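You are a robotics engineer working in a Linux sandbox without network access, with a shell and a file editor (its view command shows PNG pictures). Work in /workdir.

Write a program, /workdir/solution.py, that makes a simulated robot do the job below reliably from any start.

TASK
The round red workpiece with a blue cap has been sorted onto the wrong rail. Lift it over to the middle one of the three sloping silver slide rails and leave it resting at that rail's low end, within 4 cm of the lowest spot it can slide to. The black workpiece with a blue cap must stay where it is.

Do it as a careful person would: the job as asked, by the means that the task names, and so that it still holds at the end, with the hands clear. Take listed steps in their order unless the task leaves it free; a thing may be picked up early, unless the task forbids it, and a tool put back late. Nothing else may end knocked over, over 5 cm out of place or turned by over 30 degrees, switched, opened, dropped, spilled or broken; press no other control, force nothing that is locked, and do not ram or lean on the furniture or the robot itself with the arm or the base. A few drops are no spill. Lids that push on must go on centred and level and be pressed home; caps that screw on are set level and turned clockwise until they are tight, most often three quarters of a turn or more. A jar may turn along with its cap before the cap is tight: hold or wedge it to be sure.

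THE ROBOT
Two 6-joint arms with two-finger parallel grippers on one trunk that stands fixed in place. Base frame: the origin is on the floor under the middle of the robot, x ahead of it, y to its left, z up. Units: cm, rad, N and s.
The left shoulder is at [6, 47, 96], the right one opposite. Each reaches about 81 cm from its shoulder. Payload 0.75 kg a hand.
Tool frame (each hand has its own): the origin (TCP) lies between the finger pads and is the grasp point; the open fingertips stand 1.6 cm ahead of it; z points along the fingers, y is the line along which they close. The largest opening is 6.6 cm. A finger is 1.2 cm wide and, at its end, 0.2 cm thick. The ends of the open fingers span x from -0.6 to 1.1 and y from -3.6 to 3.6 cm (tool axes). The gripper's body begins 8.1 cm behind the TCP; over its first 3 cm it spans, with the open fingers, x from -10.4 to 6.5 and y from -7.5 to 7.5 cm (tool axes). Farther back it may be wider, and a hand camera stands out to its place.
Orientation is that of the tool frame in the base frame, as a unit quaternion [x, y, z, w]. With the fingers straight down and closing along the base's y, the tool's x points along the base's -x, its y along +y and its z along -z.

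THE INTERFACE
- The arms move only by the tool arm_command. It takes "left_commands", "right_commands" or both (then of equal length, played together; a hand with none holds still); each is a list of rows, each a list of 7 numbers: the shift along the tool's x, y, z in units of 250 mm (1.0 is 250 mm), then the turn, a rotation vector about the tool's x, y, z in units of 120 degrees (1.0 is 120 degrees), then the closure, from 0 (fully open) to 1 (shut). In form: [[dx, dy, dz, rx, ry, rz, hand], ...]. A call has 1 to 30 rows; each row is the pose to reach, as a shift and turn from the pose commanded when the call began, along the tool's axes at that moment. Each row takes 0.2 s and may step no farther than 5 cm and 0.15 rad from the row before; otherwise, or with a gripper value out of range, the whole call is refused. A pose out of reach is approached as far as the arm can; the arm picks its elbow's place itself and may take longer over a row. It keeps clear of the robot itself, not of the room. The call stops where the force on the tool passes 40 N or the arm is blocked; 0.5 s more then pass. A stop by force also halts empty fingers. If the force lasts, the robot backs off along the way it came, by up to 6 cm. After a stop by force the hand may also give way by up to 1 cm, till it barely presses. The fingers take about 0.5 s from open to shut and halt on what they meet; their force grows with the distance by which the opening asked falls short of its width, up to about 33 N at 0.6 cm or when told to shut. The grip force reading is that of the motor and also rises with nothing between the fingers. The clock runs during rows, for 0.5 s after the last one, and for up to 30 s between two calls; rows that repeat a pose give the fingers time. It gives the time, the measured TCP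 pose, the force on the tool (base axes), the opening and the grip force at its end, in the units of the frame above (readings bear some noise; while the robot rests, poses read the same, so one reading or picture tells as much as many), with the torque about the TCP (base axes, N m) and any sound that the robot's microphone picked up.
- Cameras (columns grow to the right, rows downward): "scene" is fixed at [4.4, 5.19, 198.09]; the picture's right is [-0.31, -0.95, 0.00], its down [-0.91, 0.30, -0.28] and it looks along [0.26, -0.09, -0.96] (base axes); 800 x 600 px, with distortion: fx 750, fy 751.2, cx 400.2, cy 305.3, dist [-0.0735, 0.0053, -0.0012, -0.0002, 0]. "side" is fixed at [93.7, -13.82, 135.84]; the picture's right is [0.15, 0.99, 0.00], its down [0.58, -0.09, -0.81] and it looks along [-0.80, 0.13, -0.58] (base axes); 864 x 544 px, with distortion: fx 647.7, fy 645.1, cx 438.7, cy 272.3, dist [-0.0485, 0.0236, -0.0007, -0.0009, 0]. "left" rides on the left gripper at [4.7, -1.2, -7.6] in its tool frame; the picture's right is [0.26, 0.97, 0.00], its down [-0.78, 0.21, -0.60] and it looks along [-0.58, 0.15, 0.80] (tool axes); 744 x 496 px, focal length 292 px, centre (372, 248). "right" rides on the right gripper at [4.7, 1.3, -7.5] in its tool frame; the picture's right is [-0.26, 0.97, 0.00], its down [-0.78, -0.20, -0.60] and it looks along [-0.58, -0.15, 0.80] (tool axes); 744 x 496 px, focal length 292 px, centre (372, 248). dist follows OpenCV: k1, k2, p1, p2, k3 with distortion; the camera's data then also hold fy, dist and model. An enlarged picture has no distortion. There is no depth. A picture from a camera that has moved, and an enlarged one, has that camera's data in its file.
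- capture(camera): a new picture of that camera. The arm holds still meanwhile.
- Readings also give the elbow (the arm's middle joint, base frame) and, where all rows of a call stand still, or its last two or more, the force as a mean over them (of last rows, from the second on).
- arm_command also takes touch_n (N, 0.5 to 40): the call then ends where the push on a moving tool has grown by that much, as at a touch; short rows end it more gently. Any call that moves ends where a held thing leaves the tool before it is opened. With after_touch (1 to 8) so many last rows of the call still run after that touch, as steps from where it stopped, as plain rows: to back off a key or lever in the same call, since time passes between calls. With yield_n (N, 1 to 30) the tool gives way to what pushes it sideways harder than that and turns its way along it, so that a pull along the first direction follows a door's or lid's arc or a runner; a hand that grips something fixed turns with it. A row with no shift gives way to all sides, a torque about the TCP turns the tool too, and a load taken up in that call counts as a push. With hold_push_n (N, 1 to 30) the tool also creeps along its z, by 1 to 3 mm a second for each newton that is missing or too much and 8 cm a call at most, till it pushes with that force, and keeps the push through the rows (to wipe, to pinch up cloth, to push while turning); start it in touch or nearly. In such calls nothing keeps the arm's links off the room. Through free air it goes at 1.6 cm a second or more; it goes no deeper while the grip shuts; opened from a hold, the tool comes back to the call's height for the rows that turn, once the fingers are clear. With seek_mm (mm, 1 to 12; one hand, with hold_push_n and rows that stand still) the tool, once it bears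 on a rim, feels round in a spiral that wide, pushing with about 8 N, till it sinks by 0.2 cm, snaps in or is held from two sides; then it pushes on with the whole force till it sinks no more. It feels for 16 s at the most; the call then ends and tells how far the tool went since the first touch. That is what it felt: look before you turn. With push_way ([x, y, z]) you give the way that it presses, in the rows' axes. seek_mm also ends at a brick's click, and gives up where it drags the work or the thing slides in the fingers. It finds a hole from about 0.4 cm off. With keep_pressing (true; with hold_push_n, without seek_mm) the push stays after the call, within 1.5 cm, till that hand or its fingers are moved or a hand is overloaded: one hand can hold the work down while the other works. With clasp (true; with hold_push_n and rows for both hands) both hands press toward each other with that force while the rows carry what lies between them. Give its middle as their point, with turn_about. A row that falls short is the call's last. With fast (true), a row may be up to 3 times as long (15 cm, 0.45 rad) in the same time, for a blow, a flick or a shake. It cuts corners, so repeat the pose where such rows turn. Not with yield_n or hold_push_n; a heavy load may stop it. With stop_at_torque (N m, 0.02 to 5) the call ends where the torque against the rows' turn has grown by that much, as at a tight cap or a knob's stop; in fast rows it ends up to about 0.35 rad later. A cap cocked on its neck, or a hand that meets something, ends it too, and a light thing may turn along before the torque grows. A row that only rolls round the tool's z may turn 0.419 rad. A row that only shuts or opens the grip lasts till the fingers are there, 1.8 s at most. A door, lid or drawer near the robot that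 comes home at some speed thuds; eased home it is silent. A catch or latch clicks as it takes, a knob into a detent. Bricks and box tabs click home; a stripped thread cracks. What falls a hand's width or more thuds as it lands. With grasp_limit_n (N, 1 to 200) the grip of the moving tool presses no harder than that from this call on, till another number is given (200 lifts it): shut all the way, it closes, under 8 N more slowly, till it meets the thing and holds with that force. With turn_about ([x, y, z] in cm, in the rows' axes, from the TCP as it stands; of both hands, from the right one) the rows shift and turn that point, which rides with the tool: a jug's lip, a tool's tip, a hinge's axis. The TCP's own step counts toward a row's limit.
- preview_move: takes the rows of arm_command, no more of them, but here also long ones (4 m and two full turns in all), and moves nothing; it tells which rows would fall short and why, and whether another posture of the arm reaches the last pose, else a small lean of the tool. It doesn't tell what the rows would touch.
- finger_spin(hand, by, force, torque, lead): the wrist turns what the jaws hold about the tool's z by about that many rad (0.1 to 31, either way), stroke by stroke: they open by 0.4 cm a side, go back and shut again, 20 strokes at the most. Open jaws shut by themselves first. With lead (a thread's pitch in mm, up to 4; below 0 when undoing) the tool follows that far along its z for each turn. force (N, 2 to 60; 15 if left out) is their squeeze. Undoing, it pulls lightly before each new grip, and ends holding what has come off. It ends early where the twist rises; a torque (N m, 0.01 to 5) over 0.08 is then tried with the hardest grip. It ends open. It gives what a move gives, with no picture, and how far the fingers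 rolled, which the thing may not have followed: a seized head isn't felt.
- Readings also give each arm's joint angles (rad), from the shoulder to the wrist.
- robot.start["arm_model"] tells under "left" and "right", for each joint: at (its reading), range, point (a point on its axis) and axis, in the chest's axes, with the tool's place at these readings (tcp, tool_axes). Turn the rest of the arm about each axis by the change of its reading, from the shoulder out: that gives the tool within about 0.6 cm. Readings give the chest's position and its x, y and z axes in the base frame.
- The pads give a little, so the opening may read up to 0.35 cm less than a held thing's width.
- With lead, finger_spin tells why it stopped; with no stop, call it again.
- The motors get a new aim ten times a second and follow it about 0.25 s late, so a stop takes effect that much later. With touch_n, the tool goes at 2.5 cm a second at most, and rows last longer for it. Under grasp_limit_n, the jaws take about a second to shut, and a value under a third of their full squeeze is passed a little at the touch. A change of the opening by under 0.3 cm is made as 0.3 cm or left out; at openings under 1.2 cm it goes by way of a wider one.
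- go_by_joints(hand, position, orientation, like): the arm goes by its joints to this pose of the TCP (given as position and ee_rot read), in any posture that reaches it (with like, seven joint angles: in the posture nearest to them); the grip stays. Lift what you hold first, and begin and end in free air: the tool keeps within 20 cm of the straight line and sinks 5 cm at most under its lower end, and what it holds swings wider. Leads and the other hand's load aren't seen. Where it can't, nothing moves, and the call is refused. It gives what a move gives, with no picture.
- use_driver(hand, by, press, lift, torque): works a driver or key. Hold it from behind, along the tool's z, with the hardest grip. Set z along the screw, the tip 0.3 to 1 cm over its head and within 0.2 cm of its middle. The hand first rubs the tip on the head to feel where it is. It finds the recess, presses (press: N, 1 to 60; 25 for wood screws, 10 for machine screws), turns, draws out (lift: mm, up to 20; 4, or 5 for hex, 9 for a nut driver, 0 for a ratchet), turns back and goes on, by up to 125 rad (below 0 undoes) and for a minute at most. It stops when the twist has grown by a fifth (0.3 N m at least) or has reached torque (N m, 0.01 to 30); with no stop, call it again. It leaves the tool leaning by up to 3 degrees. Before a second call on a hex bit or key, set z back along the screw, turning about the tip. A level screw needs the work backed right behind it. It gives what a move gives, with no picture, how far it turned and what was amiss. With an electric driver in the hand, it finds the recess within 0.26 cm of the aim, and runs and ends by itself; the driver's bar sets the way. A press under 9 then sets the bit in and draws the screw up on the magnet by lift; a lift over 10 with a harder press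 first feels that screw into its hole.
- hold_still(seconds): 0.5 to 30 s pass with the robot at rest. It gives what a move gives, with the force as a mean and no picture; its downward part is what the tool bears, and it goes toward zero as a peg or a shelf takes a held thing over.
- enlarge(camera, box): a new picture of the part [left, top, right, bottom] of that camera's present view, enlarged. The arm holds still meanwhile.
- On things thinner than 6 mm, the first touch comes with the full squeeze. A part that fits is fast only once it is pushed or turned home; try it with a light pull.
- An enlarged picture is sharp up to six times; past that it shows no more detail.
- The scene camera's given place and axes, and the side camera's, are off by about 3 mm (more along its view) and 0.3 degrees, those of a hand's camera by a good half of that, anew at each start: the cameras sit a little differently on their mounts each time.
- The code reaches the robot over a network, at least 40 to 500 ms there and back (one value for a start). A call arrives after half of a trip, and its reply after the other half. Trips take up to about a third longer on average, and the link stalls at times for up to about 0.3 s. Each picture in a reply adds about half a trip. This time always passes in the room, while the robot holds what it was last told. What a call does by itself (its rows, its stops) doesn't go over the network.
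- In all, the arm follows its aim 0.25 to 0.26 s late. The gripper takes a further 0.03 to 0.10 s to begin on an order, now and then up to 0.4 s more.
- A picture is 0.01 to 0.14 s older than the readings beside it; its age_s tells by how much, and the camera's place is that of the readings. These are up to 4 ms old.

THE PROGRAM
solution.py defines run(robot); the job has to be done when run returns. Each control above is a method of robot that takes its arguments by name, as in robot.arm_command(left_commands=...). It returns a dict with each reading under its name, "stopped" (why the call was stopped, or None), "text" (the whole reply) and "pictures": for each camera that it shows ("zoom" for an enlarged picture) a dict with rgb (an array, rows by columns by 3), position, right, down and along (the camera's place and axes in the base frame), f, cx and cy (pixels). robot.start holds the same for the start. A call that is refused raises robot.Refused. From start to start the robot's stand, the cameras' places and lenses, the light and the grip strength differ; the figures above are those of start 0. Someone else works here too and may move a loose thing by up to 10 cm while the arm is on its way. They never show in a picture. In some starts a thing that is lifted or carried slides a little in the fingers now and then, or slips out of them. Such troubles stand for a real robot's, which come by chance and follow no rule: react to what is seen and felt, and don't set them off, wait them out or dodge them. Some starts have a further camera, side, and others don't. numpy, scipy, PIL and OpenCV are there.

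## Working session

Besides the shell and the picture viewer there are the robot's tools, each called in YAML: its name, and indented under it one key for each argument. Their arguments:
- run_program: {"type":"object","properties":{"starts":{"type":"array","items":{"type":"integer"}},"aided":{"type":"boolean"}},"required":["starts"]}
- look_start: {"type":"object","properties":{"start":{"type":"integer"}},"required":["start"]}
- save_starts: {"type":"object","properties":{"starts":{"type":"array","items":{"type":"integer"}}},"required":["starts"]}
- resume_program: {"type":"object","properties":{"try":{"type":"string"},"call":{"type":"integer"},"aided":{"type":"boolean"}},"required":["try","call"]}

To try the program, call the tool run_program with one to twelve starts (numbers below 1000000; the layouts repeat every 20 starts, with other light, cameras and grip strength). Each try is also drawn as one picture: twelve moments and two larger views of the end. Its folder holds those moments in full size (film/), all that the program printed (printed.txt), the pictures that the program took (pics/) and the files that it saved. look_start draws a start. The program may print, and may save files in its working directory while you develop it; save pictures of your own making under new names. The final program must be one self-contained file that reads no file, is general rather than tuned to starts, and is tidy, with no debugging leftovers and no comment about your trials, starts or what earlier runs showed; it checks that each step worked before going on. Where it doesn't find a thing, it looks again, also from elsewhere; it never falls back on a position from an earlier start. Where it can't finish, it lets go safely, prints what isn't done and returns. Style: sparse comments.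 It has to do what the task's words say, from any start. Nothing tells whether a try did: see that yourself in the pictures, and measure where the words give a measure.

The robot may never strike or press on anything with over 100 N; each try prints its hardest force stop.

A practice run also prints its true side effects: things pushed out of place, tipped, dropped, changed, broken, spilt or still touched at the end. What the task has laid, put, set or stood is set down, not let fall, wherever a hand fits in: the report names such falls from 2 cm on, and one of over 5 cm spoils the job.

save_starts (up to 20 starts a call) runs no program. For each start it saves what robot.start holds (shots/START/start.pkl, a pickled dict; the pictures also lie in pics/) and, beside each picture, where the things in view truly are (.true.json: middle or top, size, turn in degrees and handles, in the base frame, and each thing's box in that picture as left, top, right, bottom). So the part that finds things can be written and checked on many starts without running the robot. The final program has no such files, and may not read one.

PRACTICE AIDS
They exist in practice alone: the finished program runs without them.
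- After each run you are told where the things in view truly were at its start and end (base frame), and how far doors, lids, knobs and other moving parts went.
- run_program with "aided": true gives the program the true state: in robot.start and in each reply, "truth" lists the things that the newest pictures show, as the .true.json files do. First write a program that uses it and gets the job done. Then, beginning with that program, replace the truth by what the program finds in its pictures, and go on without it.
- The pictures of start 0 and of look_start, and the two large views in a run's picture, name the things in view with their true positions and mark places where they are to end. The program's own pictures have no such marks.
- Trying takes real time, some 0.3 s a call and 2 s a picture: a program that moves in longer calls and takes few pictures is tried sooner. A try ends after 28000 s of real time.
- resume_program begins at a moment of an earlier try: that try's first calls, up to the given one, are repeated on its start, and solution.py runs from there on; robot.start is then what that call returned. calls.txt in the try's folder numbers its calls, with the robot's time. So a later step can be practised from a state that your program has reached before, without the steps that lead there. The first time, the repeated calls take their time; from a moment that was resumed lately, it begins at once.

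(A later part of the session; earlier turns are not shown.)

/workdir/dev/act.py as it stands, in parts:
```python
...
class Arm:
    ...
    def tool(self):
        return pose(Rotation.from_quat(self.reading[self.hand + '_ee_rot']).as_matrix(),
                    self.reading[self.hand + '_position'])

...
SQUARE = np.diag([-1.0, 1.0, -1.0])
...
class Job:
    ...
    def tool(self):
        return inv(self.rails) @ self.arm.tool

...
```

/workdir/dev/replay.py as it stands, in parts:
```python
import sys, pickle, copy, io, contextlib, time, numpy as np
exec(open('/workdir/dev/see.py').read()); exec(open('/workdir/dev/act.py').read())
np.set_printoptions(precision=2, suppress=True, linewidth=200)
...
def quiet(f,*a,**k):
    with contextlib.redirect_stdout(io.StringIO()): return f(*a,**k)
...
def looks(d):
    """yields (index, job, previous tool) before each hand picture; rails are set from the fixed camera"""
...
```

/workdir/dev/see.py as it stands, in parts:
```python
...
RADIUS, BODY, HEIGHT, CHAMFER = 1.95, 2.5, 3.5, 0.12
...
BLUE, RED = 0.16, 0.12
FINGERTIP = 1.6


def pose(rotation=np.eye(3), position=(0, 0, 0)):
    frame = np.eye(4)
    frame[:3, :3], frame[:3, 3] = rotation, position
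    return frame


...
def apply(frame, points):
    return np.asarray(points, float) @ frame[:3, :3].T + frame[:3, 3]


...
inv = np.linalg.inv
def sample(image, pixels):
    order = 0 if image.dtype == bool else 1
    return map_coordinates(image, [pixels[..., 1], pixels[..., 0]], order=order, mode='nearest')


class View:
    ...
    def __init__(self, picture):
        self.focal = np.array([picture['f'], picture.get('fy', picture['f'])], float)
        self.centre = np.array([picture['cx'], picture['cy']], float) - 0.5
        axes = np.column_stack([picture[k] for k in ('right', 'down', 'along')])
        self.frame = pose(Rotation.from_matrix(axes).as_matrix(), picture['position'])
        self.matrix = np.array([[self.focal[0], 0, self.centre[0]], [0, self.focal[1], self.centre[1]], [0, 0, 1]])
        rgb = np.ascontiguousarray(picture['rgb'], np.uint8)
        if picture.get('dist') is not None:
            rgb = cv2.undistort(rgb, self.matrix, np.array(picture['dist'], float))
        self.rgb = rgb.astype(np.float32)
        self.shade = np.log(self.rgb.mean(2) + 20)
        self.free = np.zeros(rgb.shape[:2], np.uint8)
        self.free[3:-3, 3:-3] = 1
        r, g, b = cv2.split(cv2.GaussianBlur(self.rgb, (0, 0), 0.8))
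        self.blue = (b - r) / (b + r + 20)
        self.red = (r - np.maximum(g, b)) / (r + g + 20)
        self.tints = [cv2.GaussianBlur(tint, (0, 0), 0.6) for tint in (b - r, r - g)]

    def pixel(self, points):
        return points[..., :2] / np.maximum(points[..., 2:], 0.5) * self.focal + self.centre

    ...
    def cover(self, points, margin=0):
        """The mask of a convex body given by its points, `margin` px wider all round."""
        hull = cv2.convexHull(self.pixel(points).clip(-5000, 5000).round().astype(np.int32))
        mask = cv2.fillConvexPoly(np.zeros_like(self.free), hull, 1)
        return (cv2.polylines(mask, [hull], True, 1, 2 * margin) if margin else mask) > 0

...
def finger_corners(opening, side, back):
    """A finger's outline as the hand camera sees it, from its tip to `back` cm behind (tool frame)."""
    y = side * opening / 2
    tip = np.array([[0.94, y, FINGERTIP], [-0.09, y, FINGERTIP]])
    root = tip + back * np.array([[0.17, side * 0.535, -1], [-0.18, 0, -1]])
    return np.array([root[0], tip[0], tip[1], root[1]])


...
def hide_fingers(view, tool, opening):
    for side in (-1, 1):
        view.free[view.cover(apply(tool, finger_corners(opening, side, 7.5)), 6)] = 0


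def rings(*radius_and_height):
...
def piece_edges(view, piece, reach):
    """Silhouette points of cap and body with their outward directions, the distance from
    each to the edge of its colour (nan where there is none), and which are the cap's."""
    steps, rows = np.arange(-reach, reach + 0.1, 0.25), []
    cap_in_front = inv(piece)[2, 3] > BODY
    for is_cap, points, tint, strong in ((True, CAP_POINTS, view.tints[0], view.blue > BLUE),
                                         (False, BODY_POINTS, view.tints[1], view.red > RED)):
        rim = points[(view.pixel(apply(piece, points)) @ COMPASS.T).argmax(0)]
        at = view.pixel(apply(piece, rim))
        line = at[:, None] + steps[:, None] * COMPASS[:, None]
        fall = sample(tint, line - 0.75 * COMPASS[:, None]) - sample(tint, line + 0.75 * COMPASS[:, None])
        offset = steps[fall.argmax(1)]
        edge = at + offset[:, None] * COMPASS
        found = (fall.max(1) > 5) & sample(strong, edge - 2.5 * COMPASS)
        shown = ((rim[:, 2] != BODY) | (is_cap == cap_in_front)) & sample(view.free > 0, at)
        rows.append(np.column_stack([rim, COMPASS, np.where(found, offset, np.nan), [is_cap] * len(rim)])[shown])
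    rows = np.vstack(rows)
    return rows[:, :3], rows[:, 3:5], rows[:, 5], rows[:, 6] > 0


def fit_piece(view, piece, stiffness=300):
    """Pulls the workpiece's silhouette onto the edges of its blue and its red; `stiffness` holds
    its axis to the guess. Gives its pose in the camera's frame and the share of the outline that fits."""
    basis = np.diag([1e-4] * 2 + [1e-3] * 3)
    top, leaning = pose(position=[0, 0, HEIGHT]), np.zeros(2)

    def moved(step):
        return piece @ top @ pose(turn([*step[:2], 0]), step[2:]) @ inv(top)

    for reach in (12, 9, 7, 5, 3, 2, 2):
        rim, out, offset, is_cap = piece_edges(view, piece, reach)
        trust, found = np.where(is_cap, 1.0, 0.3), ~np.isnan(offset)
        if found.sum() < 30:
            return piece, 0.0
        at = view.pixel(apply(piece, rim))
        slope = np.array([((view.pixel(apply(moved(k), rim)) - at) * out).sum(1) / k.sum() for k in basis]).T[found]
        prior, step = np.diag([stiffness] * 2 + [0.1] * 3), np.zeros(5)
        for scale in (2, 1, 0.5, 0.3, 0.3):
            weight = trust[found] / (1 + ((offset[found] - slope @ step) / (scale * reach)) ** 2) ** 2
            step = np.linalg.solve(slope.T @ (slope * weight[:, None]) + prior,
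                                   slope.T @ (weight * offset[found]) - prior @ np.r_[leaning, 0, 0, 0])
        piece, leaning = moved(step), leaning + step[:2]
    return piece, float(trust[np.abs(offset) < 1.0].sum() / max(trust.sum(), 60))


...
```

run_program:
  starts: [3,11,17,18,19,20]
  aided: true

```text
start 3: the program ran to its end; ended at 38 s after 30 calls; force stops 0; side effects: none; picture: runs/010_start3/film.png
truly, at the start (base frame, cm): capped workpiece middle [37.8, -0.6, 81.3], turned -90.0 degrees; second slide rail top [47.3, -8.2, 83.6], turned -90.0 degrees; sorter air pressure knob middle [34.9, -25.3, 95.1], turned to 1440.0 degrees (shut 0.0, open 2400.0); cap middle [37.2, -0.6, 82.8], turned -90.0 degrees; sorter air valve middle [39.3, -25.3, 83.6], turned to 90.0 degrees (shut 0.0, open 90.0); cap feeder air pressure knob middle [35.0, -40.5, 93.6], turned to 1440.0 degrees (shut 0.0, open 2400.0); workpiece middle [57.7, 11.0, 94.7], turned 25.0 degrees; workpiece middle [57.7, 11.0, 92.2], turned 2.0 degrees; cap middle [40.0, 29.0, 81.3], turned -90.0 degrees; workpiece middle [57.7, 11.0, 89.7], turned -21.0 degrees; capped workpiece middle [40.0, 29.0, 79.7], turned -90.0 degrees; workpiece middle [57.7, 11.0, 87.2], turned -44.0 degrees; cap feeder air valve middle [39.4, -40.5, 82.1], turned to 90.0 degrees (shut 0.0, open 90.0); third belt pusher middle [65.9, -15.9, 90.4], slid to 0.0 (shut 0.0, open 6.2); second belt pusher middle [65.9, -8.2, 90.4], slid to 0.0 (shut 0.0, open 6.2); first belt pusher middle [65.9, -0.6, 90.4], slid to 0.0 (shut 0.0, open 6.2)
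truly, at the end (base frame, cm): capped workpiece middle [37.8, -8.3, 81.3], turned -76.0 degrees; second slide rail top [47.3, -8.2, 83.6], turned -90.0 degrees; cap middle [37.2, -8.3, 82.8], turned -76.0 degrees; sorter air pressure knob middle [34.9, -25.3, 95.1], turned to 1440.0 degrees (shut 0.0, open 2400.0); sorter air valve middle [39.3, -25.3, 83.6], turned to 90.0 degrees (shut 0.0, open 90.0); cap middle [40.0, 29.0, 81.3], turned -90.0 degrees; capped workpiece middle [40.0, 29.0, 79.7], turned -90.0 degrees; workpiece middle [57.7, 11.0, 94.7], turned 25.0 degrees; workpiece middle [57.7, 11.0, 92.2], turned 2.0 degrees; workpiece middle [57.7, 11.0, 89.7], turned -21.0 degrees; workpiece middle [57.7, 11.0, 87.2], turned -44.0 degrees; cap feeder air pressure knob middle [35.0, -40.5, 93.6], turned to 1440.0 degrees (shut 0.0, open 2400.0); first belt pusher middle [65.9, -0.6, 90.4], slid to 0.0 (shut 0.0, open 6.2); second belt pusher middle [65.9, -8.2, 90.4], slid to 0.0 (shut 0.0, open 6.2); cap feeder air valve middle [39.4, -40.5, 82.1], turned to 90.0 degrees (shut 0.0, open 90.0); third belt pusher middle [65.9, -15.9, 90.4], slid to 0.0 (shut 0.0, open 6.2)
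truly, parts that move: sorter air pressure knob turns from 0 (shut) to 2400 (open) degrees: 1440 at the start, 1440 to 1440 on the way, 1440 at the end; sorter air valve turns from 0 (shut) to 90 (open) degrees: 90 at the start, 90 to 90 on the way, 90 at the end; cap feeder air pressure knob turns from 0 (shut) to 2400 (open) degrees: 1440 at the start, 1440 to 1440 on the way, 1440 at the end; cap feeder air valve turns from 0 (shut) to 90 (open) degrees: 90 at the start, 90 to 90 on the way, 90 at the end; third belt pusher slides from 0 (shut) to 62 (open) mm: 0 at the start, 0 to 0 on the way, 0 at the end; second belt pusher slides from 0 (shut) to 62 (open) mm: 0 at the start, 0 to 0 on the way, 0 at the end; first belt pusher slides from 0 (shut) to 62 (open) mm: 0 at the start, 0 to 0 on the way, 0 at the end; workpiece magazine pusher slides from 0 (shut) to 80 (open) mm: 0 at the start, 0 to 0 on the way, 0 at the end
The red workpiece rests at the low end of the middle rail. {'STOP': 1, 'LOST': 1, 'grip ': 1, 'pick ': 6, 'carry ': 2}

start 11: the program ran to its end; ended at 43 s after 34 calls; force stops 0; side effects: none; picture: runs/010_start11/film.png
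truly, at the start (base frame, cm): capped workpiece middle [42.8, -0.6, 81.3], turned -90.0 degrees; second slide rail top [52.3, -8.2, 83.6], turned -90.0 degrees; sorter air pressure knob middle [39.9, -25.3, 95.1], turned to 1440.0 degrees (shut 0.0, open 2400.0); cap middle [42.2, -0.6, 82.8], turned -90.0 degrees; cap feeder air pressure knob middle [40.0, -40.5, 93.6], turned to 1440.0 degrees (shut 0.0, open 2400.0); sorter air valve middle [44.3, -25.3, 83.6], turned to 90.0 degrees (shut 0.0, open 90.0); cap feeder air valve middle [44.4, -40.5, 82.1], turned to 90.0 degrees (shut 0.0, open 90.0); workpiece middle [62.7, 11.0, 94.7], turned 25.0 degrees; workpiece middle [62.7, 11.0, 92.2], turned 2.0 degrees; cap middle [45.0, 29.0, 81.3], turned -90.0 degrees; workpiece middle [62.7, 11.0, 89.7], turned -21.0 degrees; workpiece middle [62.7, 11.0, 87.2], turned -44.0 degrees; capped workpiece middle [45.0, 29.0, 79.7], turned -90.0 degrees; cap magazine pusher middle [57.8, -41.3, 81.6], slid to 0.0 (shut 0.0, open 8.0); cap middle [57.8, -48.5, 88.1], turned -5.0 degrees; cap middle [57.8, -48.5, 86.8], turned -22.0 degrees
truly, at the end (base frame, cm): capped workpiece middle [42.8, -8.1, 81.3], turned -90.0 degrees; second slide rail top [52.3, -8.2, 83.6], turned -90.0 degrees; cap middle [42.2, -8.1, 82.8], turned -90.0 degrees; sorter air pressure knob middle [39.9, -25.3, 95.1], turned to 1440.0 degrees (shut 0.0, open 2400.0); sorter air valve middle [44.3, -25.3, 83.6], turned to 90.0 degrees (shut 0.0, open 90.0); cap middle [45.0, 29.0, 81.3], turned -90.0 degrees; workpiece middle [62.7, 11.0, 94.7], turned 25.0 degrees; capped workpiece middle [45.0, 29.0, 79.7], turned -90.0 degrees; workpiece middle [62.7, 11.0, 92.2], turned 2.0 degrees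; workpiece middle [62.7, 11.0, 89.7], turned -21.0 degrees; cap feeder air pressure knob middle [40.0, -40.5, 93.6], turned to 1440.0 degrees (shut 0.0, open 2400.0); workpiece middle [62.7, 11.0, 87.2], turned -44.0 degrees; cap feeder air valve middle [44.4, -40.5, 82.1], turned to 90.0 degrees (shut 0.0, open 90.0); second belt pusher middle [70.9, -8.2, 90.4], slid to 0.0 (shut 0.0, open 6.2); first belt pusher middle [70.9, -0.6, 90.4], slid to 0.0 (shut 0.0, open 6.2); third belt pusher middle [70.9, -15.9, 90.4], slid to 0.0 (shut 0.0, open 6.2)
truly, parts that move: sorter air pressure knob turns from 0 (shut) to 2400 (open) degrees: 1440 at the start, 1440 to 1440 on the way, 1440 at the end; cap feeder air pressure knob turns from 0 (shut) to 2400 (open) degrees: 1440 at the start, 1440 to 1440 on the way, 1440 at the end; sorter air valve turns from 0 (shut) to 90 (open) degrees: 90 at the start, 90 to 90 on the way, 90 at the end; cap feeder air valve turns from 0 (shut) to 90 (open) degrees: 90 at the start, 90 to 90 on the way, 90 at the end; cap magazine pusher slides from 0 (shut) to 80 (open) mm: 0 at the start, 0 to 0 on the way, 0 at the end; third belt pusher slides from 0 (shut) to 62 (open) mm: 0 at the start, 0 to 0 on the way, 0 at the end; second belt pusher slides from 0 (shut) to 62 (open) mm: 0 at the start, 0 to 0 on the way, 0 at the end; first belt pusher slides from 0 (shut) to 62 (open) mm: 0 at the start, 0 to 0 on the way, 0 at the end
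The red workpiece rests at the low end of the middle rail. {'grip ': 1, 'pick ': 4, 'carry ': 6}

start 17: the program ran to its end; ended at 36 s after 34 calls; force stops 0; side effects: none; picture: runs/010_start17/film.png
truly, at the start (base frame, cm): capped workpiece middle [42.8, -0.6, 81.3], turned -90.0 degrees; second slide rail top [52.3, -8.2, 83.6], turned -90.0 degrees; sorter air pressure knob middle [39.9, -25.3, 95.1], turned to 1440.0 degrees (shut 0.0, open 2400.0); sorter air valve middle [44.3, -25.3, 83.6], turned to 90.0 degrees (shut 0.0, open 90.0); cap feeder air pressure knob middle [40.0, -40.5, 93.6], turned to 1440.0 degrees (shut 0.0, open 2400.0); cap middle [42.2, -0.6, 82.8], turned -90.0 degrees; cap feeder air valve middle [44.4, -40.5, 82.1], turned to 90.0 degrees (shut 0.0, open 90.0); third belt pusher middle [70.9, -15.9, 90.4], slid to 0.0 (shut 0.0, open 6.2); second belt pusher middle [70.9, -8.2, 90.4], slid to 0.0 (shut 0.0, open 6.2); cap middle [45.0, 29.0, 81.3], turned -90.0 degrees; workpiece middle [62.7, 11.0, 94.7], turned 25.0 degrees; capped workpiece middle [45.0, 29.0, 79.7], turned -90.0 degrees; workpiece middle [62.7, 11.0, 92.2], turned 2.0 degrees; workpiece middle [62.7, 11.0, 89.7], turned -21.0 degrees; first belt pusher middle [70.9, -0.6, 90.4], slid to 0.0 (shut 0.0, open 6.2); cap middle [57.8, -48.5, 88.1], turned -5.0 degrees
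truly, at the end (base frame, cm): capped workpiece middle [42.8, -8.2, 81.3], turned -88.0 degrees; second slide rail top [52.3, -8.2, 83.6], turned -90.0 degrees; cap middle [42.2, -8.2, 82.8], turned -88.0 degrees; sorter air pressure knob middle [39.9, -25.3, 95.1], turned to 1440.0 degrees (shut 0.0, open 2400.0); sorter air valve middle [44.3, -25.3, 83.6], turned to 90.0 degrees (shut 0.0, open 90.0); cap middle [45.0, 29.0, 81.3], turned -90.0 degrees; capped workpiece middle [45.0, 29.0, 79.7], turned -90.0 degrees; workpiece middle [62.7, 11.0, 94.7], turned 25.0 degrees; workpiece middle [62.7, 11.0, 92.2], turned 2.0 degrees; workpiece middle [62.7, 11.0, 89.7], turned -21.0 degrees; workpiece middle [62.7, 11.0, 87.2], turned -44.0 degrees; cap feeder air pressure knob middle [40.0, -40.5, 93.6], turned to 1440.0 degrees (shut 0.0, open 2400.0); workpiece middle [62.7, 11.0, 82.2], turned -90.0 degrees; first belt pusher middle [70.9, -0.6, 90.4], slid to 0.0 (shut 0.0, open 6.2); cap feeder air valve middle [44.4, -40.5, 82.1], turned to 90.0 degrees (shut 0.0, open 90.0); second belt pusher middle [70.9, -8.2, 90.4], slid to 0.0 (shut 0.0, open 6.2)
truly, parts that move: sorter air pressure knob turns from 0 (shut) to 2400 (open) degrees: 1440 at the start, 1440 to 1440 on the way, 1440 at the end; sorter air valve turns from 0 (shut) to 90 (open) degrees: 90 at the start, 90 to 90 on the way, 90 at the end; cap feeder air pressure knob turns from 0 (shut) to 2400 (open) degrees: 1440 at the start, 1440 to 1440 on the way, 1440 at the end; cap feeder air valve turns from 0 (shut) to 90 (open) degrees: 90 at the start, 90 to 90 on the way, 90 at the end; third belt pusher slides from 0 (shut) to 62 (open) mm: 0 at the start, 0 to 0 on the way, 0 at the end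; second belt pusher slides from 0 (shut) to 62 (open) mm: 0 at the start, 0 to 0 on the way, 0 at the end; first belt pusher slides from 0 (shut) to 62 (open) mm: 0 at the start, 0 to 0 on the way, 0 at the end; workpiece magazine pusher slides from 0 (shut) to 80 (open) mm: 0 at the start, 0 to 0 on the way, 0 at the end
The red workpiece rests at the low end of the middle rail. {'grip ': 1, 'pick ': 4, 'carry ': 6}

start 18: the program ran to its end; ended at 42 s after 33 calls; force stops 0; side effects: none; picture: runs/010_start18/film.png
truly, at the start (base frame, cm): capped workpiece middle [42.8, -0.6, 81.3], turned -90.0 degrees; second slide rail top [52.3, -8.2, 83.6], turned -90.0 degrees; sorter air pressure knob middle [39.9, -25.3, 95.1], turned to 1440.0 degrees (shut 0.0, open 2400.0); cap middle [42.2, -0.6, 82.8], turned -90.0 degrees; cap feeder air pressure knob middle [40.0, -40.5, 93.6], turned to 1440.0 degrees (shut 0.0, open 2400.0); workpiece middle [62.7, 11.0, 94.7], turned 25.0 degrees; workpiece middle [62.7, 11.0, 92.2], turned 2.0 degrees; cap middle [45.0, 29.0, 81.3], turned -90.0 degrees; workpiece middle [62.7, 11.0, 89.7], turned -21.0 degrees; capped workpiece middle [45.0, 29.0, 79.7], turned -90.0 degrees; sorter air valve middle [44.3, -25.3, 83.6], turned to 90.0 degrees (shut 0.0, open 90.0); workpiece middle [62.7, 11.0, 87.2], turned -44.0 degrees; cap feeder air valve middle [44.4, -40.5, 82.1], turned to 90.0 degrees (shut 0.0, open 90.0); first belt pusher middle [70.9, -0.6, 90.4], slid to 0.0 (shut 0.0, open 6.2); second belt pusher middle [70.9, -8.2, 90.4], slid to 0.0 (shut 0.0, open 6.2); third belt pusher middle [70.9, -15.9, 90.4], slid to 0.0 (shut 0.0, open 6.2)
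truly, at the end (base frame, cm): capped workpiece middle [42.8, -8.3, 81.3], turned -90.0 degrees; second slide rail top [52.3, -8.2, 83.6], turned -90.0 degrees; cap middle [42.2, -8.3, 82.8], turned -90.0 degrees; sorter air pressure knob middle [39.9, -25.3, 95.1], turned to 1440.0 degrees (shut 0.0, open 2400.0); sorter air valve middle [44.3, -25.3, 83.6], turned to 90.0 degrees (shut 0.0, open 90.0); cap middle [45.0, 29.0, 81.3], turned -90.0 degrees; workpiece middle [62.7, 11.0, 94.7], turned 25.0 degrees; capped workpiece middle [45.0, 29.0, 79.7], turned -90.0 degrees; workpiece middle [62.7, 11.0, 92.2], turned 2.0 degrees; cap feeder air pressure knob middle [40.0, -40.5, 93.6], turned to 1440.0 degrees (shut 0.0, open 2400.0); workpiece middle [62.7, 11.0, 89.7], turned -21.0 degrees; workpiece middle [62.7, 11.0, 87.2], turned -44.0 degrees; cap feeder air valve middle [44.4, -40.5, 82.1], turned to 90.0 degrees (shut 0.0, open 90.0); second belt pusher middle [70.9, -8.2, 90.4], slid to 0.0 (shut 0.0, open 6.2); first belt pusher middle [70.9, -0.6, 90.4], slid to 0.0 (shut 0.0, open 6.2); third belt pusher middle [70.9, -15.9, 90.4], slid to 0.0 (shut 0.0, open 6.2)
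truly, parts that move: sorter air pressure knob turns from 0 (shut) to 2400 (open) degrees: 1440 at the start, 1440 to 1440 on the way, 1440 at the end; cap feeder air pressure knob turns from 0 (shut) to 2400 (open) degrees: 1440 at the start, 1440 to 1440 on the way, 1440 at the end; sorter air valve turns from 0 (shut) to 90 (open) degrees: 90 at the start, 90 to 90 on the way, 90 at the end; cap feeder air valve turns from 0 (shut) to 90 (open) degrees: 90 at the start, 90 to 90 on the way, 90 at the end; first belt pusher slides from 0 (shut) to 62 (open) mm: 0 at the start, 0 to 0 on the way, 0 at the end; second belt pusher slides from 0 (shut) to 62 (open) mm: 0 at the start, 0 to 0 on the way, 0 at the end; third belt pusher slides from 0 (shut) to 62 (open) mm: 0 at the start, 0 to 0 on the way, 0 at the end; workpiece magazine pusher slides from 0 (shut) to 80 (open) mm: 0 at the start, 0 to 0 on the way, 0 at the end
The red workpiece rests at the low end of the middle rail. {'grip ': 1, 'pick ': 4, 'carry ': 6}

start 19: the program ran to its end; ended at 42 s after 33 calls; force stops 0; side effects: none; picture: runs/010_start19/film.png
truly, at the start (base frame, cm): capped workpiece middle [42.8, -0.6, 81.3], turned -90.0 degrees; second slide rail top [52.3, -8.2, 83.6], turned -90.0 degrees; sorter air pressure knob middle [39.9, -25.3, 95.1], turned to 1440.0 degrees (shut 0.0, open 2400.0); cap middle [42.2, -0.6, 82.8], turned -90.0 degrees; cap middle [45.0, 29.0, 81.3], turned -90.0 degrees; capped workpiece middle [45.0, 29.0, 79.7], turned -90.0 degrees; cap feeder air pressure knob middle [40.0, -40.5, 93.6], turned to 1440.0 degrees (shut 0.0, open 2400.0); workpiece middle [62.7, 11.0, 94.7], turned 25.0 degrees; workpiece middle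 [62.7, 11.0, 92.2], turned 2.0 degrees; sorter air valve middle [44.3, -25.3, 83.6], turned to 90.0 degrees (shut 0.0, open 90.0); workpiece middle [62.7, 11.0, 89.7], turned -21.0 degrees; workpiece middle [62.7, 11.0, 87.2], turned -44.0 degrees; cap feeder air valve middle [44.4, -40.5, 82.1], turned to 90.0 degrees (shut 0.0, open 90.0); first belt pusher middle [70.9, -0.6, 90.4], slid to 0.0 (shut 0.0, open 6.2)
truly, at the end (base frame, cm): capped workpiece middle [42.8, -8.3, 81.3], turned -90.0 degrees; second slide rail top [52.3, -8.2, 83.6], turned -90.0 degrees; cap middle [42.2, -8.3, 82.8], turned -90.0 degrees; sorter air pressure knob middle [39.9, -25.3, 95.1], turned to 1440.0 degrees (shut 0.0, open 2400.0); sorter air valve middle [44.3, -25.3, 83.6], turned to 90.0 degrees (shut 0.0, open 90.0); cap middle [45.0, 29.0, 81.3], turned -90.0 degrees; workpiece middle [62.7, 11.0, 94.7], turned 25.0 degrees; workpiece middle [62.7, 11.0, 92.2], turned 2.0 degrees; workpiece middle [62.7, 11.0, 89.7], turned -21.0 degrees; capped workpiece middle [45.0, 29.0, 79.7], turned -90.0 degrees; workpiece middle [62.7, 11.0, 87.2], turned -44.0 degrees; cap feeder air pressure knob middle [40.0, -40.5, 93.6], turned to 1440.0 degrees (shut 0.0, open 2400.0); first belt pusher middle [70.9, -0.6, 90.4], slid to 0.0 (shut 0.0, open 6.2); second belt pusher middle [70.9, -8.2, 90.4], slid to 0.0 (shut 0.0, open 6.2); cap feeder air valve middle [44.4, -40.5, 82.1], turned to 90.0 degrees (shut 0.0, open 90.0); third belt pusher middle [70.9, -15.9, 90.4], slid to 0.0 (shut 0.0, open 6.2)
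truly, parts that move: sorter air pressure knob turns from 0 (shut) to 2400 (open) degrees: 1440 at the start, 1440 to 1440 on the way, 1440 at the end; cap feeder air pressure knob turns from 0 (shut) to 2400 (open) degrees: 1440 at the start, 1440 to 1440 on the way, 1440 at the end; sorter air valve turns from 0 (shut) to 90 (open) degrees: 90 at the start, 90 to 90 on the way, 90 at the end; cap feeder air valve turns from 0 (shut) to 90 (open) degrees: 90 at the start, 90 to 90 on the way, 90 at the end; first belt pusher slides from 0 (shut) to 62 (open) mm: 0 at the start, 0 to 0 on the way, 0 at the end; second belt pusher slides from 0 (shut) to 62 (open) mm: 0 at the start, 0 to 0 on the way, 0 at the end; third belt pusher slides from 0 (shut) to 62 (open) mm: 0 at the start, 0 to 0 on the way, 0 at the end; workpiece magazine pusher slides from 0 (shut) to 80 (open) mm: 0 at the start, 0 to 0 on the way, 0 at the end
The red workpiece rests at the low end of the middle rail. {'grip ': 1, 'pick ': 4, 'carry ': 6}

start 20: the program ran to its end; ended at 64 s after 52 calls; force stops 0; side effects: none; picture: runs/010_start20/film.png
truly, at the start (base frame, cm): capped workpiece middle [37.8, -0.6, 81.3], turned -90.0 degrees; second slide rail top [47.3, -8.2, 83.6], turned -90.0 degrees; sorter air pressure knob middle [34.9, -25.3, 95.1], turned to 1440.0 degrees (shut 0.0, open 2400.0); sorter air valve middle [39.3, -25.3, 83.6], turned to 90.0 degrees (shut 0.0, open 90.0); cap middle [37.2, -0.6, 82.8], turned -90.0 degrees; cap feeder air pressure knob middle [35.0, -40.5, 93.6], turned to 1440.0 degrees (shut 0.0, open 2400.0); workpiece magazine pusher middle [50.5, 11.0, 82.2], slid to 0.0 (shut 0.0, open 8.0); workpiece middle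 [57.7, 11.0, 94.7], turned 25.0 degrees; workpiece middle [57.7, 11.0, 92.2], turned 2.0 degrees; workpiece middle [57.7, 11.0, 89.7], turned -21.0 degrees; workpiece middle [57.7, 11.0, 87.2], turned -44.0 degrees; cap feeder air valve middle [39.4, -40.5, 82.1], turned to 90.0 degrees (shut 0.0, open 90.0); cap middle [40.0, 29.0, 81.3], turned -90.0 degrees; capped workpiece middle [40.0, 29.0, 79.7], turned -90.0 degrees; workpiece middle [57.7, 11.0, 82.2], turned -90.0 degrees; third belt pusher middle [65.9, -15.9, 90.4], slid to 0.0 (shut 0.0, open 6.2)
truly, at the end (base frame, cm): capped workpiece middle [37.8, -8.2, 81.3], turned -101.0 degrees; second slide rail top [47.3, -8.2, 83.6], turned -90.0 degrees; cap middle [37.2, -8.2, 82.8], turned -101.0 degrees; sorter air pressure knob middle [34.9, -25.3, 95.1], turned to 1440.0 degrees (shut 0.0, open 2400.0); sorter air valve middle [39.3, -25.3, 83.6], turned to 90.0 degrees (shut 0.0, open 90.0); cap middle [40.0, 29.0, 81.3], turned -90.0 degrees; capped workpiece middle [40.0, 29.0, 79.7], turned -90.0 degrees; workpiece magazine pusher middle [50.5, 11.0, 82.2], slid to 0.0 (shut 0.0, open 8.0); workpiece middle [57.7, 11.0, 94.7], turned 25.0 degrees; workpiece middle [57.7, 11.0, 92.2], turned 2.0 degrees; workpiece middle [57.7, 11.0, 89.7], turned -21.0 degrees; cap feeder air pressure knob middle [35.0, -40.5, 93.6], turned to 1440.0 degrees (shut 0.0, open 2400.0); workpiece middle [57.7, 11.0, 87.2], turned -44.0 degrees; workpiece middle [57.7, 11.0, 82.2], turned -90.0 degrees; first belt pusher middle [65.9, -0.6, 90.4], slid to 0.0 (shut 0.0, open 6.2); second belt pusher middle [65.9, -8.2, 90.4], slid to 0.0 (shut 0.0, open 6.2)
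truly, parts that move: sorter air pressure knob turns from 0 (shut) to 2400 (open) degrees: 1440 at the start, 1440 to 1440 on the way, 1440 at the end; sorter air valve turns from 0 (shut) to 90 (open) degrees: 90 at the start, 90 to 90 on the way, 90 at the end; cap feeder air pressure knob turns from 0 (shut) to 2400 (open) degrees: 1440 at the start, 1440 to 1440 on the way, 1440 at the end; workpiece magazine pusher slides from 0 (shut) to 80 (open) mm: 0 at the start, 0 to 0 on the way, 0 at the end; cap feeder air valve turns from 0 (shut) to 90 (open) degrees: 90 at the start, 90 to 90 on the way, 90 at the end; third belt pusher slides from 0 (shut) to 62 (open) mm: 0 at the start, 0 to 0 on the way, 0 at the end; second belt pusher slides from 0 (shut) to 62 (open) mm: 0 at the start, 0 to 0 on the way, 0 at the end; first belt pusher slides from 0 (shut) to 62 (open) mm: 0 at the start, 0 to 0 on the way, 0 at the end
The red workpiece rests at the low end of the middle rail. {'STOP': 1, 'LOST': 1, 'grip ': 2, 'pick ': 8, 'carry ': 8}
```

```bash
cd /workdir; grep -v "mv " runs/010_start3/out.txt | tail -22 | cut -c1-220; echo; grep -v "mv " runs/010_start20/out.txt | sed -n '24,75p' | cut -c1-220
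```

```text
  piece [ 2.38  7.58 -0.07] [-0.08  0.02  1.  ] 0.89
pick 1.5 [-0.29  0.1   1.58]
  #18 [([37.8, -0.6, 81.3], 21), ([40.0, 29.0, 79.7], 0)]
  look wide 0 share 0.88 ends 36 change [ 0.    0.   -0.02] [ 0.06 -0.12  0.04] tool [2.11 7.37 3.28] [-0.63  0.66  0.34]
  piece [ 2.54  7.56 -0.14] [-0.12  0.02  0.99] 0.59
  piece [ 2.12  7.67 -0.04] [ 0.01 -0.01  1.  ] 0.79
pick 0.26 [ 0.33 -0.27  0.03]
grip 3.93 19.6
  #20 [([37.7, -0.7, 81.4], 21), ([40.0, 29.0, 79.7], 0)]
  look wide 0 share 0.86 ends 36 change [ 0.    0.   -0.04] [ 0.09  0.17 -0.04] tool [2.12 7.5  3.26] [-0.36  0.49  0.43]
  held [ 0.34 -0.04  3.01] [-0.1   0.   -0.99] 0.68 3.93
carry low 0.04 y 7.46 front -0.21 room 0.29 False
  #22 [([38.6, -0.6, 84.4], 21), ([40.0, 29.0, 79.7], 0)]
  look wide 0 share 0.83 ends 33 change [-0.03 -0.    0.08] [-0.08  0.11  0.19] tool [4.02 7.61 5.76] [-0.66  0.26  0.08]
  held [-0.07  0.06  3.24] [ 0.01 -0.04 -1.  ] 0.93 3.93
carry low 2.47 y 7.59 front 2.11 room 2.76 False
  STOP stopped in row 6 (right hand): the held thing left the tool; the commanded pose is now the measured one None
LOST 0.0
  #28 [([37.8, -8.3, 81.3], 21), ([40.0, 29.0, 79.7], 0)]
  look wide 0 share 0.83 ends 25 change [-0.21 -0.07 -0.02] [-0.09 -0.01 -0.14] tool [-3.74  3.6  11.61] [-0.69  0.39  0.82]
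  piece [ 2.14  0.01 -0.03] [0.01 0.01 1.  ] 0.83
The red workpiece rests at the low end of the middle rail.

  piece [ 2.25  7.62 -0.13] [-0.02  0.    1.  ] 0.66
pick 0.0 [ 0.05 -0.04 -0.16]
grip 3.9 33.4
  #18 [([37.8, -0.7, 81.3], 21), ([40.0, 29.0, 79.7], 0)]
  look wide 0 share 0.91 ends 38 change [ 0.01 -0.   -0.  ] [-0.02 -0.03 -0.02] tool [2.46 7.61 3.06] [-0.36  0.13  0.2 ]
  held [-0.14 -0.18  3.34] [ 0.11  0.06 -0.99] 0.68 3.9
carry low -0.52 y 7.53 front 0.28 room 0.09 False
  #20 [([37.8, -0.6, 81.3], 21), ([40.0, 29.0, 79.7], 0)]
  look wide 0 share 0.79 ends 30 change [ 0.08 -0.27 -0.08] [-0.46 -0.13 -0.21] tool [4.26 8.06 6.62] [0.42 0.03 0.23]
  held [-0.14 -0.18  3.34] [ 0.11  0.06 -0.99] 0.5 4.04
carry low 3.04 y 8.00 front 2.07 room 3.64 False
  STOP stopped in row 1 (right hand): the held thing left the tool; the commanded pose is now the measured one None
LOST 0.0
  #26 [([37.8, -0.6, 81.3], 21), ([40.0, 29.0, 79.7], 0)]
  look wide 0 share 0.80 ends 35 change [0.18 0.3  0.03] [ 0.55 -0.29  0.06] tool [-3.44  3.8  12.39] [-0.59  0.2   0.27]
  piece [ 2.21  7.66 -0.05] [ 0.   -0.01  1.  ] 0.85
  #28 [([37.8, -0.6, 81.3], 21), ([40.0, 29.0, 79.7], 0)]
  look wide 0 share 0.88 ends 53 change [ 0.01 -0.34  0.11] [-0.69  0.23 -0.2 ] tool [ 2.5   8.08 10.65] [ 1.07 -0.61  0.14]
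  piece [ 2.35  7.71 -0.09] [-0.04 -0.05  1.  ] 0.8
pick 7.0 [0.06 0.48 7.4 ]
  #30 [([37.8, -0.6, 81.3], 21), ([40.0, 29.0, 79.7], 0)]
  look wide 0 share 0.89 ends 53 change [-0.17  0.2  -0.04] [0.13 0.28 0.21] tool [2.54 7.25 5.85] [-0.45  0.07 -0.12]
  piece [ 2.42  7.57 -0.01] [-0.09  0.01  1.  ] 0.86
pick 2.88 [-0.02 -0.34  2.6 ]
  #32 [([37.8, -0.6, 81.3], 21), ([40.0, 29.0, 79.7], 0)]
  look wide 0 share 0.91 ends 41 change [-0.09  0.05 -0.01] [ 0.09 -0.02  0.16] tool [2.6  7.38 3.95] [-0.43  0.2  -0.3 ]
  piece [ 2.48  7.53 -0.14] [-0.1   0.02  0.99] 0.81
pick 0.72 [-0.03 -0.2   0.7 ]
  #34 [([37.8, -0.6, 81.3], 21), ([40.0, 29.0, 79.7], 0)]
  look wide 0 share 0.90 ends 38 change [0.05 0.06 0.05] [ 0.29 -0.15 -0.05] tool [2.55 7.64 3.33] [-0.09 -0.01 -0.04]
  piece [ 2.53  7.5  -0.16] [-0.11  0.04  0.99] 0.6
  piece [ 2.11  7.67 -0.05] [ 0.02 -0.02  1.  ] 0.71
pick 0.0 [-0.1   0.02  0.08]
grip 3.89 32.9
  #36 [([37.8, -0.5, 81.3], 21), ([40.0, 29.0, 79.7], 0)]
  look wide 0 share 0.91 ends 35 change [-0.01 -0.02 -0.04] [-0.12  0.09  0.07] tool [2.63 7.72 3.32] [ 0.16 -0.21 -0.02]
  held [ 0.13 -0.09  3.52] [ 0.09  0.02 -1.  ] 0.77 3.89
carry low -0.38 y 7.69 front 0.25 room 0.36 False
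  #38 [([38.2, 0.0, 84.9], 21), ([40.0, 29.0, 79.7], 0)]
  look wide 0 share 0.79 ends 31 change [ 0.06 -0.25 -0.04] [-0.31  0.16 -0.33] tool [4.27 8.26 6.55] [ 0.78 -0.52  0.13]
  held [ 0.43 -0.02  3.38] [ 0.    0.01 -1.  ] 0.87 3.89
carry low 3.13 y 8.27 front 1.88 room 3.54 False
  #40 [([38.7, -8.6, 85.6], 21)]
  look wide 0 share 0.83 ends 32 change [-0.43  0.01 -0.28] [-0.12 -0.05  0.55] tool [ 5.04 -0.37  6.93] [-0.05  0.39 -0.56]
  held [ 0.44 -0.03  3.38] [-0.    0.01 -1.  ] 0.72 3.89
carry low 3.54 y -0.38 front 2.63 room 3.98 True
  #42 [([38.6, -8.3, 83.4], 21)]
  look wide 0 share 0.82 ends 38 change [0.   0.14 0.07] [-0.    0.1  -0.02] tool [ 4.09 -0.07  4.94] [-0.04 -0.08  0.15]
  held [ 0.44 -0.03  3.39] [-0.    0.01 -1.  ] 0.78 3.89
carry low 1.52 y -0.08 front 1.71 room 1.98 True
  #44 [([38.5, -8.3, 82.1], 21)]
  look wide 0 share 0.82 ends 46 change [-0.07  0.06  0.01] [0.25 0.01 0.12] tool [ 3.61 -0.01  3.82] [-0.29 -0.09  0.03]
```

```bash
cd /workdir; grep -E "held|carry|#" runs/010_start11/out.txt | tail -19 | cut -c1-120; cat > dev/t12.py <<'E'
exec(open('/workdir/dev/replay.py').read())
ims=[]
for d,idx in (('runs/010_start20',(16,18,36,38)),):
  for i,job,prev in looks(d):
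    quiet(job.look,6.5 if prev is None else 2.5)
    if i in idx:
        v=job.view; cam=job.tool@inv(job.in_camera)
        tr=pose(position=[2.15,7.63,0]) if i!=38 else cam@job.in_camera@pose(SQUARE,[0.43,0,3.38])
        p,sh=fit_piece(v,inv(cam)@tr); q=cam@p; print(i,q[:3,3],q[:3,2],sh)
        rim,out,off,cap=piece_edges(v,p,2)
        K=4; im=cv2.resize(v.rgb[...,::-1].astype(np.uint8),None,fx=K,fy=K,interpolation=cv2.INTER_CUBIC)
        at=v.pixel(apply(p,rim))
        for a,o,c in zip(at,off,cap):
            cv2.circle(im,tuple(((a+.5)*K).round().astype(int)),2,(0,255,0) if abs(o)<1 else ((0,255,255) if o==o else (255,0,255)),-1)
        c=((at.max(0)+at.min(0))/2*K).astype(int)
        ims.append(im[c[1]-350:c[1]+350,c[0]-350:c[0]+350])
    if i>=max(idx): break
cv2.imwrite('dev/m.jpg',np.vstack([np.hstack(ims[:2]),np.hstack(ims[2:])]))
E
python3 dev/t12.py
```

```text
  #18 [([42.8, -0.7, 81.3], 21), ([45.0, 29.0, 79.7], 0)]
  held [ 0.05 -0.2   3.37] [ 0.1   0.07 -0.99] 0.71 3.9
carry low -0.48 y 7.55 front 0.25 room 0.16 False
  #20 [([43.2, -0.5, 85.2], 21), ([45.0, 29.0, 79.7], 0)]
  held [ 0.42 -0.05  3.2 ] [ 0.    0.01 -1.  ] 0.9 3.9
carry low 4.17 y 7.77 front 2.05 room 4.29 False
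  #22 [([43.4, -8.5, 84.4], 20), ([45.0, 29.0, 79.7], 0)]
  held [ 0.43 -0.06  3.21] [-0.    0.01 -1.  ] 0.89 3.9
carry low 2.52 y -0.37 front 1.95 room 2.77 True
  #24 [([43.5, -8.2, 83.6], 21), ([45.0, 29.0, 79.7], 0)]
  held [ 0.44 -0.05  3.21] [-0.    0.01 -1.  ] 0.9 3.9
carry low 1.69 y 0.01 front 1.73 room 1.91 True
  #26 [([43.5, -8.1, 82.2], 21), ([45.0, 29.0, 79.7], 0)]
  held [ 0.44 -0.04  3.21] [-0.    0.01 -1.  ] 0.86 3.9
carry low 0.45 y 0.16 front 1.25 room 0.71 True
  #28 [([43.6, -8.1, 81.7], 21), ([45.0, 29.0, 79.7], 0)]
  held [ 0.77 -0.12  3.14] [-0.18  0.01 -0.98] 0.73 3.9
carry low -0.34 y 0.01 front 0.75 room 0.20 True
  #32 [([42.8, -8.1, 81.3], 21), ([45.0, 29.0, 79.7], 0)]
16 [ 2.22  7.61 -0.12] [-0.01  0.01  1.  ] 0.6946107784431136
18 [ 2.58  7.41 -0.28] [-0.1   0.07  0.99] 0.6582840236686391
36 [ 2.54  7.6  -0.21] [-0.1   0.04  0.99] 0.739970282317979
38 [3.87 8.29 3.15] [-0.01 -0.01  1.  ] 0.8345864661654137
```

View /workdir/dev/m.jpg

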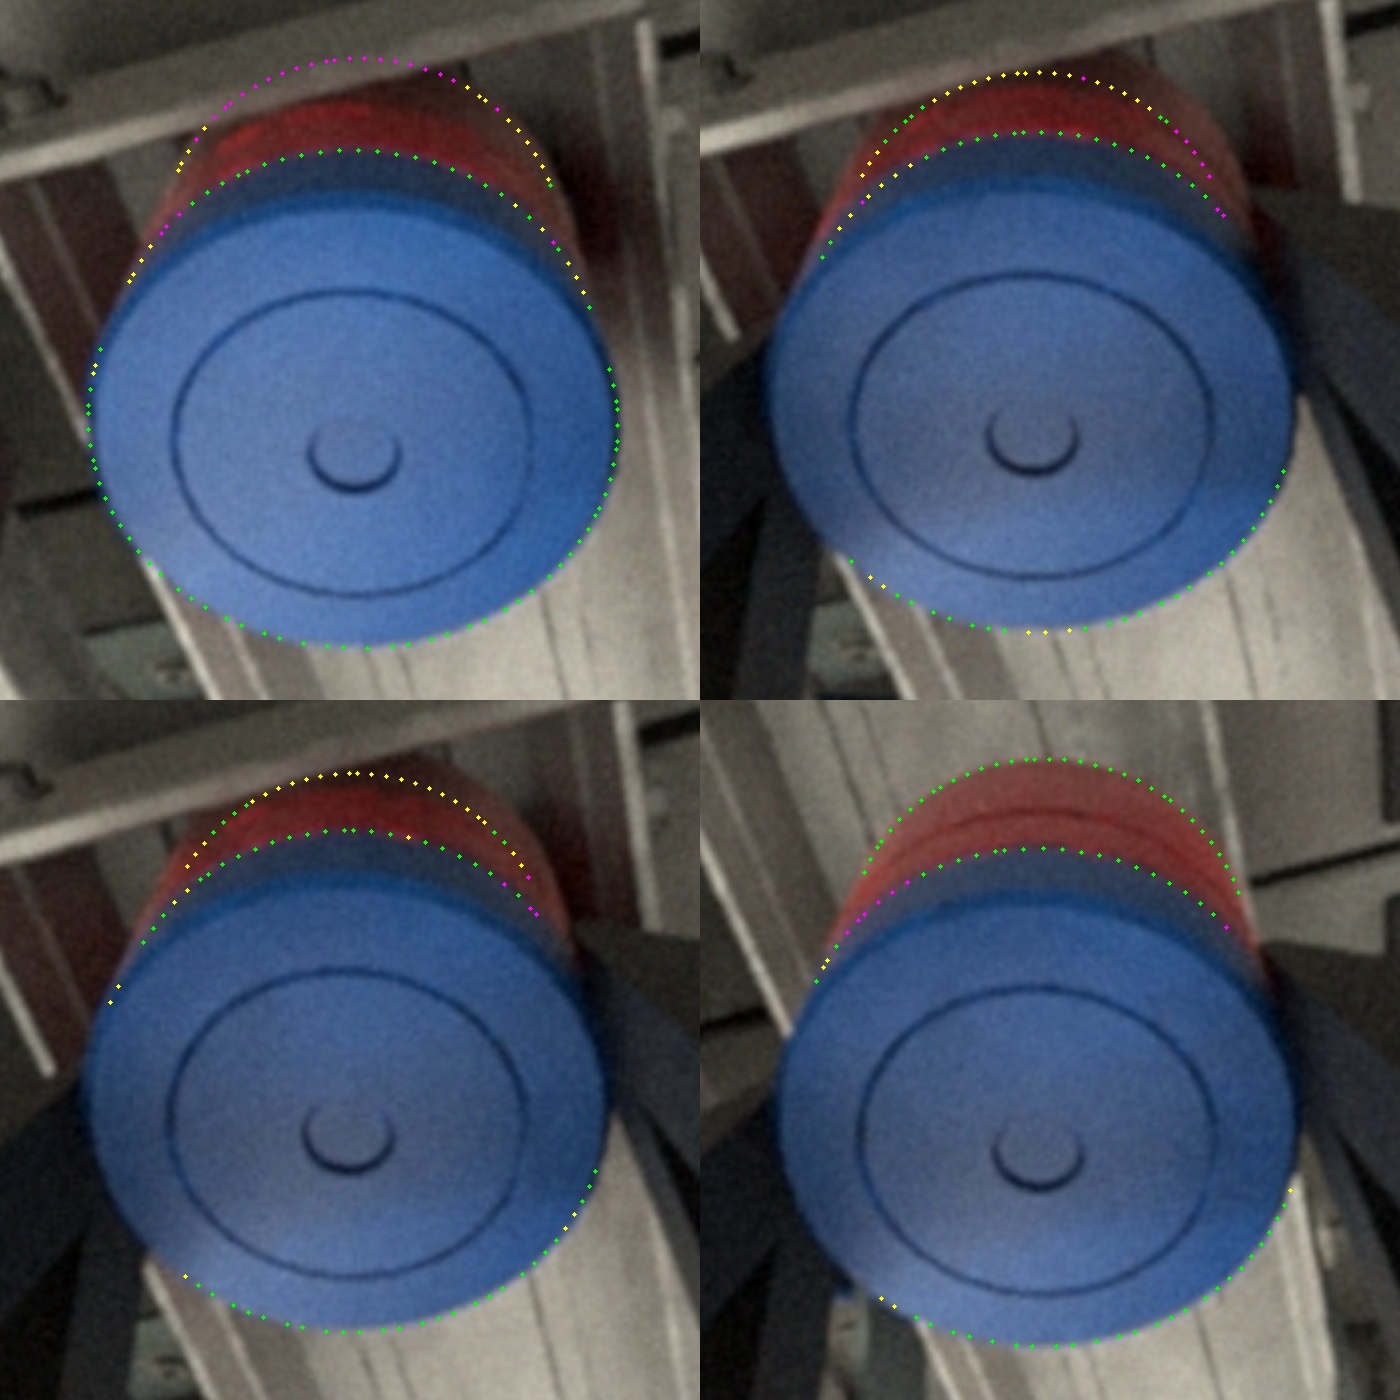

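```bash
cd /workdir; python3 - <<'E'
s=open('dev/see.py').read()
s=s.replace("""        self.free[3:-3, 3:-3] = 1
""","""        self.free[3:-3, 3:-3] = 1
        self.between_fingers = lambda points: False
""")
s=s.replace("""        view.free[view.cover(apply(tool, finger_corners(opening, side, 7.5)), 6)] = 0
""","""        view.free[view.cover(apply(tool, finger_corners(opening, side, 7.5)), 6)] = 0
    view.between_fingers = lambda points: np.abs(apply(inv(tool), points)[:, 1]) < opening / 2 + 0.3
""")
s=s.replace("""        shown = ((rim[:, 2] != BODY) | (is_cap == cap_in_front)) & sample(view.free > 0, at)
""","""        shown = sample(view.free > 0, at) | view.between_fingers(apply(piece, rim))
        shown &= (rim[:, 2] != BODY) | (is_cap == cap_in_front)
""")
s=s.replace("np.where(is_cap, 1.0, 0.3)","np.where(is_cap, 1.0, BT)")
s=s.replace("FINGERTIP = 1.6\n","FINGERTIP = 1.6\nBT = 0.3\n")
open('dev/see.py','w').write(s)
E
cat > dev/t13.py <<'E'
exec(open('/workdir/dev/replay.py').read())
import glob, multiprocessing as mp
def work(d):
    global BT
    out=[]
    for i,job,prev in looks(d):
        if not quiet(job.look,6.5 if prev is None else 2.5): continue
        tr=[x for x in job.robot.log[i][2].get('truth',[]) if x['name']=='capped workpiece' and x['centre'][1]<20]
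        if not tr or abs(tr[0]['tilt']-21)>1: continue
        v=job.view; cam=job.tool@inv(job.in_camera); held=job.arm.opening<5
        if job.arm.opening<3: continue
        if held: g=job.tool@pose(SQUARE,[0.3,0,3.2])
        else: g=pose(position=[2.15,tr[0]['centre'][1]+8.23,0])
        row=[]
        for BT in (0.3,0.1,0.03):
            p,sh=fit_piece(v,inv(cam)@g); 
            for k in range(2): p,sh=fit_piece(v,p)
            q=cam@p; row+=[np.degrees(np.arccos(min(q[2,2],1))),sh]
        out.append([held,job.tool[2,3]]+row)
    return out
ds=sorted(glob.glob('runs/009_*')+glob.glob('runs/010_*'))
with mp.Pool(4) as P: R=np.array(sum(P.map(work,ds),[]))
for held in (0,1):
    for lo,hi in ((0,4.5),(4.5,8),(8,11.3),(11.3,18),(18,40)):
        m=(R[:,0]==held)&(R[:,1]>=lo)&(R[:,1]<hi)
        if m.sum(): print(held,lo,hi,m.sum(),' | '.join('tilt %.1f max %.1f share %.2f min %.2f'%(R[m,2+2*k].mean(),R[m,2+2*k].max(),R[m,3+2*k].mean(),R[m,3+2*k].min()) for k in range(3)))
E
nproc; time OMP_NUM_THREADS=1 python3 dev/t13.py
```

```text
2
0 0 4.5 41 tilt 5.2 max 8.2 share 0.74 min 0.53 | tilt 0.7 max 2.0 share 0.86 min 0.80 | tilt 0.7 max 1.8 share 0.87 min 0.82
0 4.5 8 23 tilt 4.8 max 6.4 share 0.87 min 0.77 | tilt 1.4 max 4.4 share 0.88 min 0.81 | tilt 1.0 max 4.6 share 0.89 min 0.83
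0 8 11.3 20 tilt 3.9 max 5.8 share 0.79 min 0.65 | tilt 4.0 max 8.5 share 0.81 min 0.65 | tilt 5.3 max 9.2 share 0.86 min 0.64
0 11.3 18 34 tilt 4.2 max 11.2 share 0.86 min 0.77 | tilt 3.2 max 7.8 share 0.90 min 0.80 | tilt 3.3 max 8.2 share 0.92 min 0.77
0 18 40 18 tilt 1.7 max 3.5 share 0.96 min 0.94 | tilt 2.6 max 5.5 share 0.98 min 0.95 | tilt 3.5 max 6.2 share 0.99 min 0.98
1 0 4.5 51 tilt 2.0 max 7.2 share 0.80 min 0.64 | tilt 1.5 max 5.4 share 0.82 min 0.65 | tilt 1.6 max 5.5 share 0.83 min 0.66
1 4.5 8 50 tilt 1.5 max 5.4 share 0.82 min 0.00 | tilt 1.7 max 6.6 share 0.82 min 0.00 | tilt 1.9 max 6.4 share 0.82 min 0.00
real	1m1.286s
user	1m51.736s
sys	0m3.048s
```

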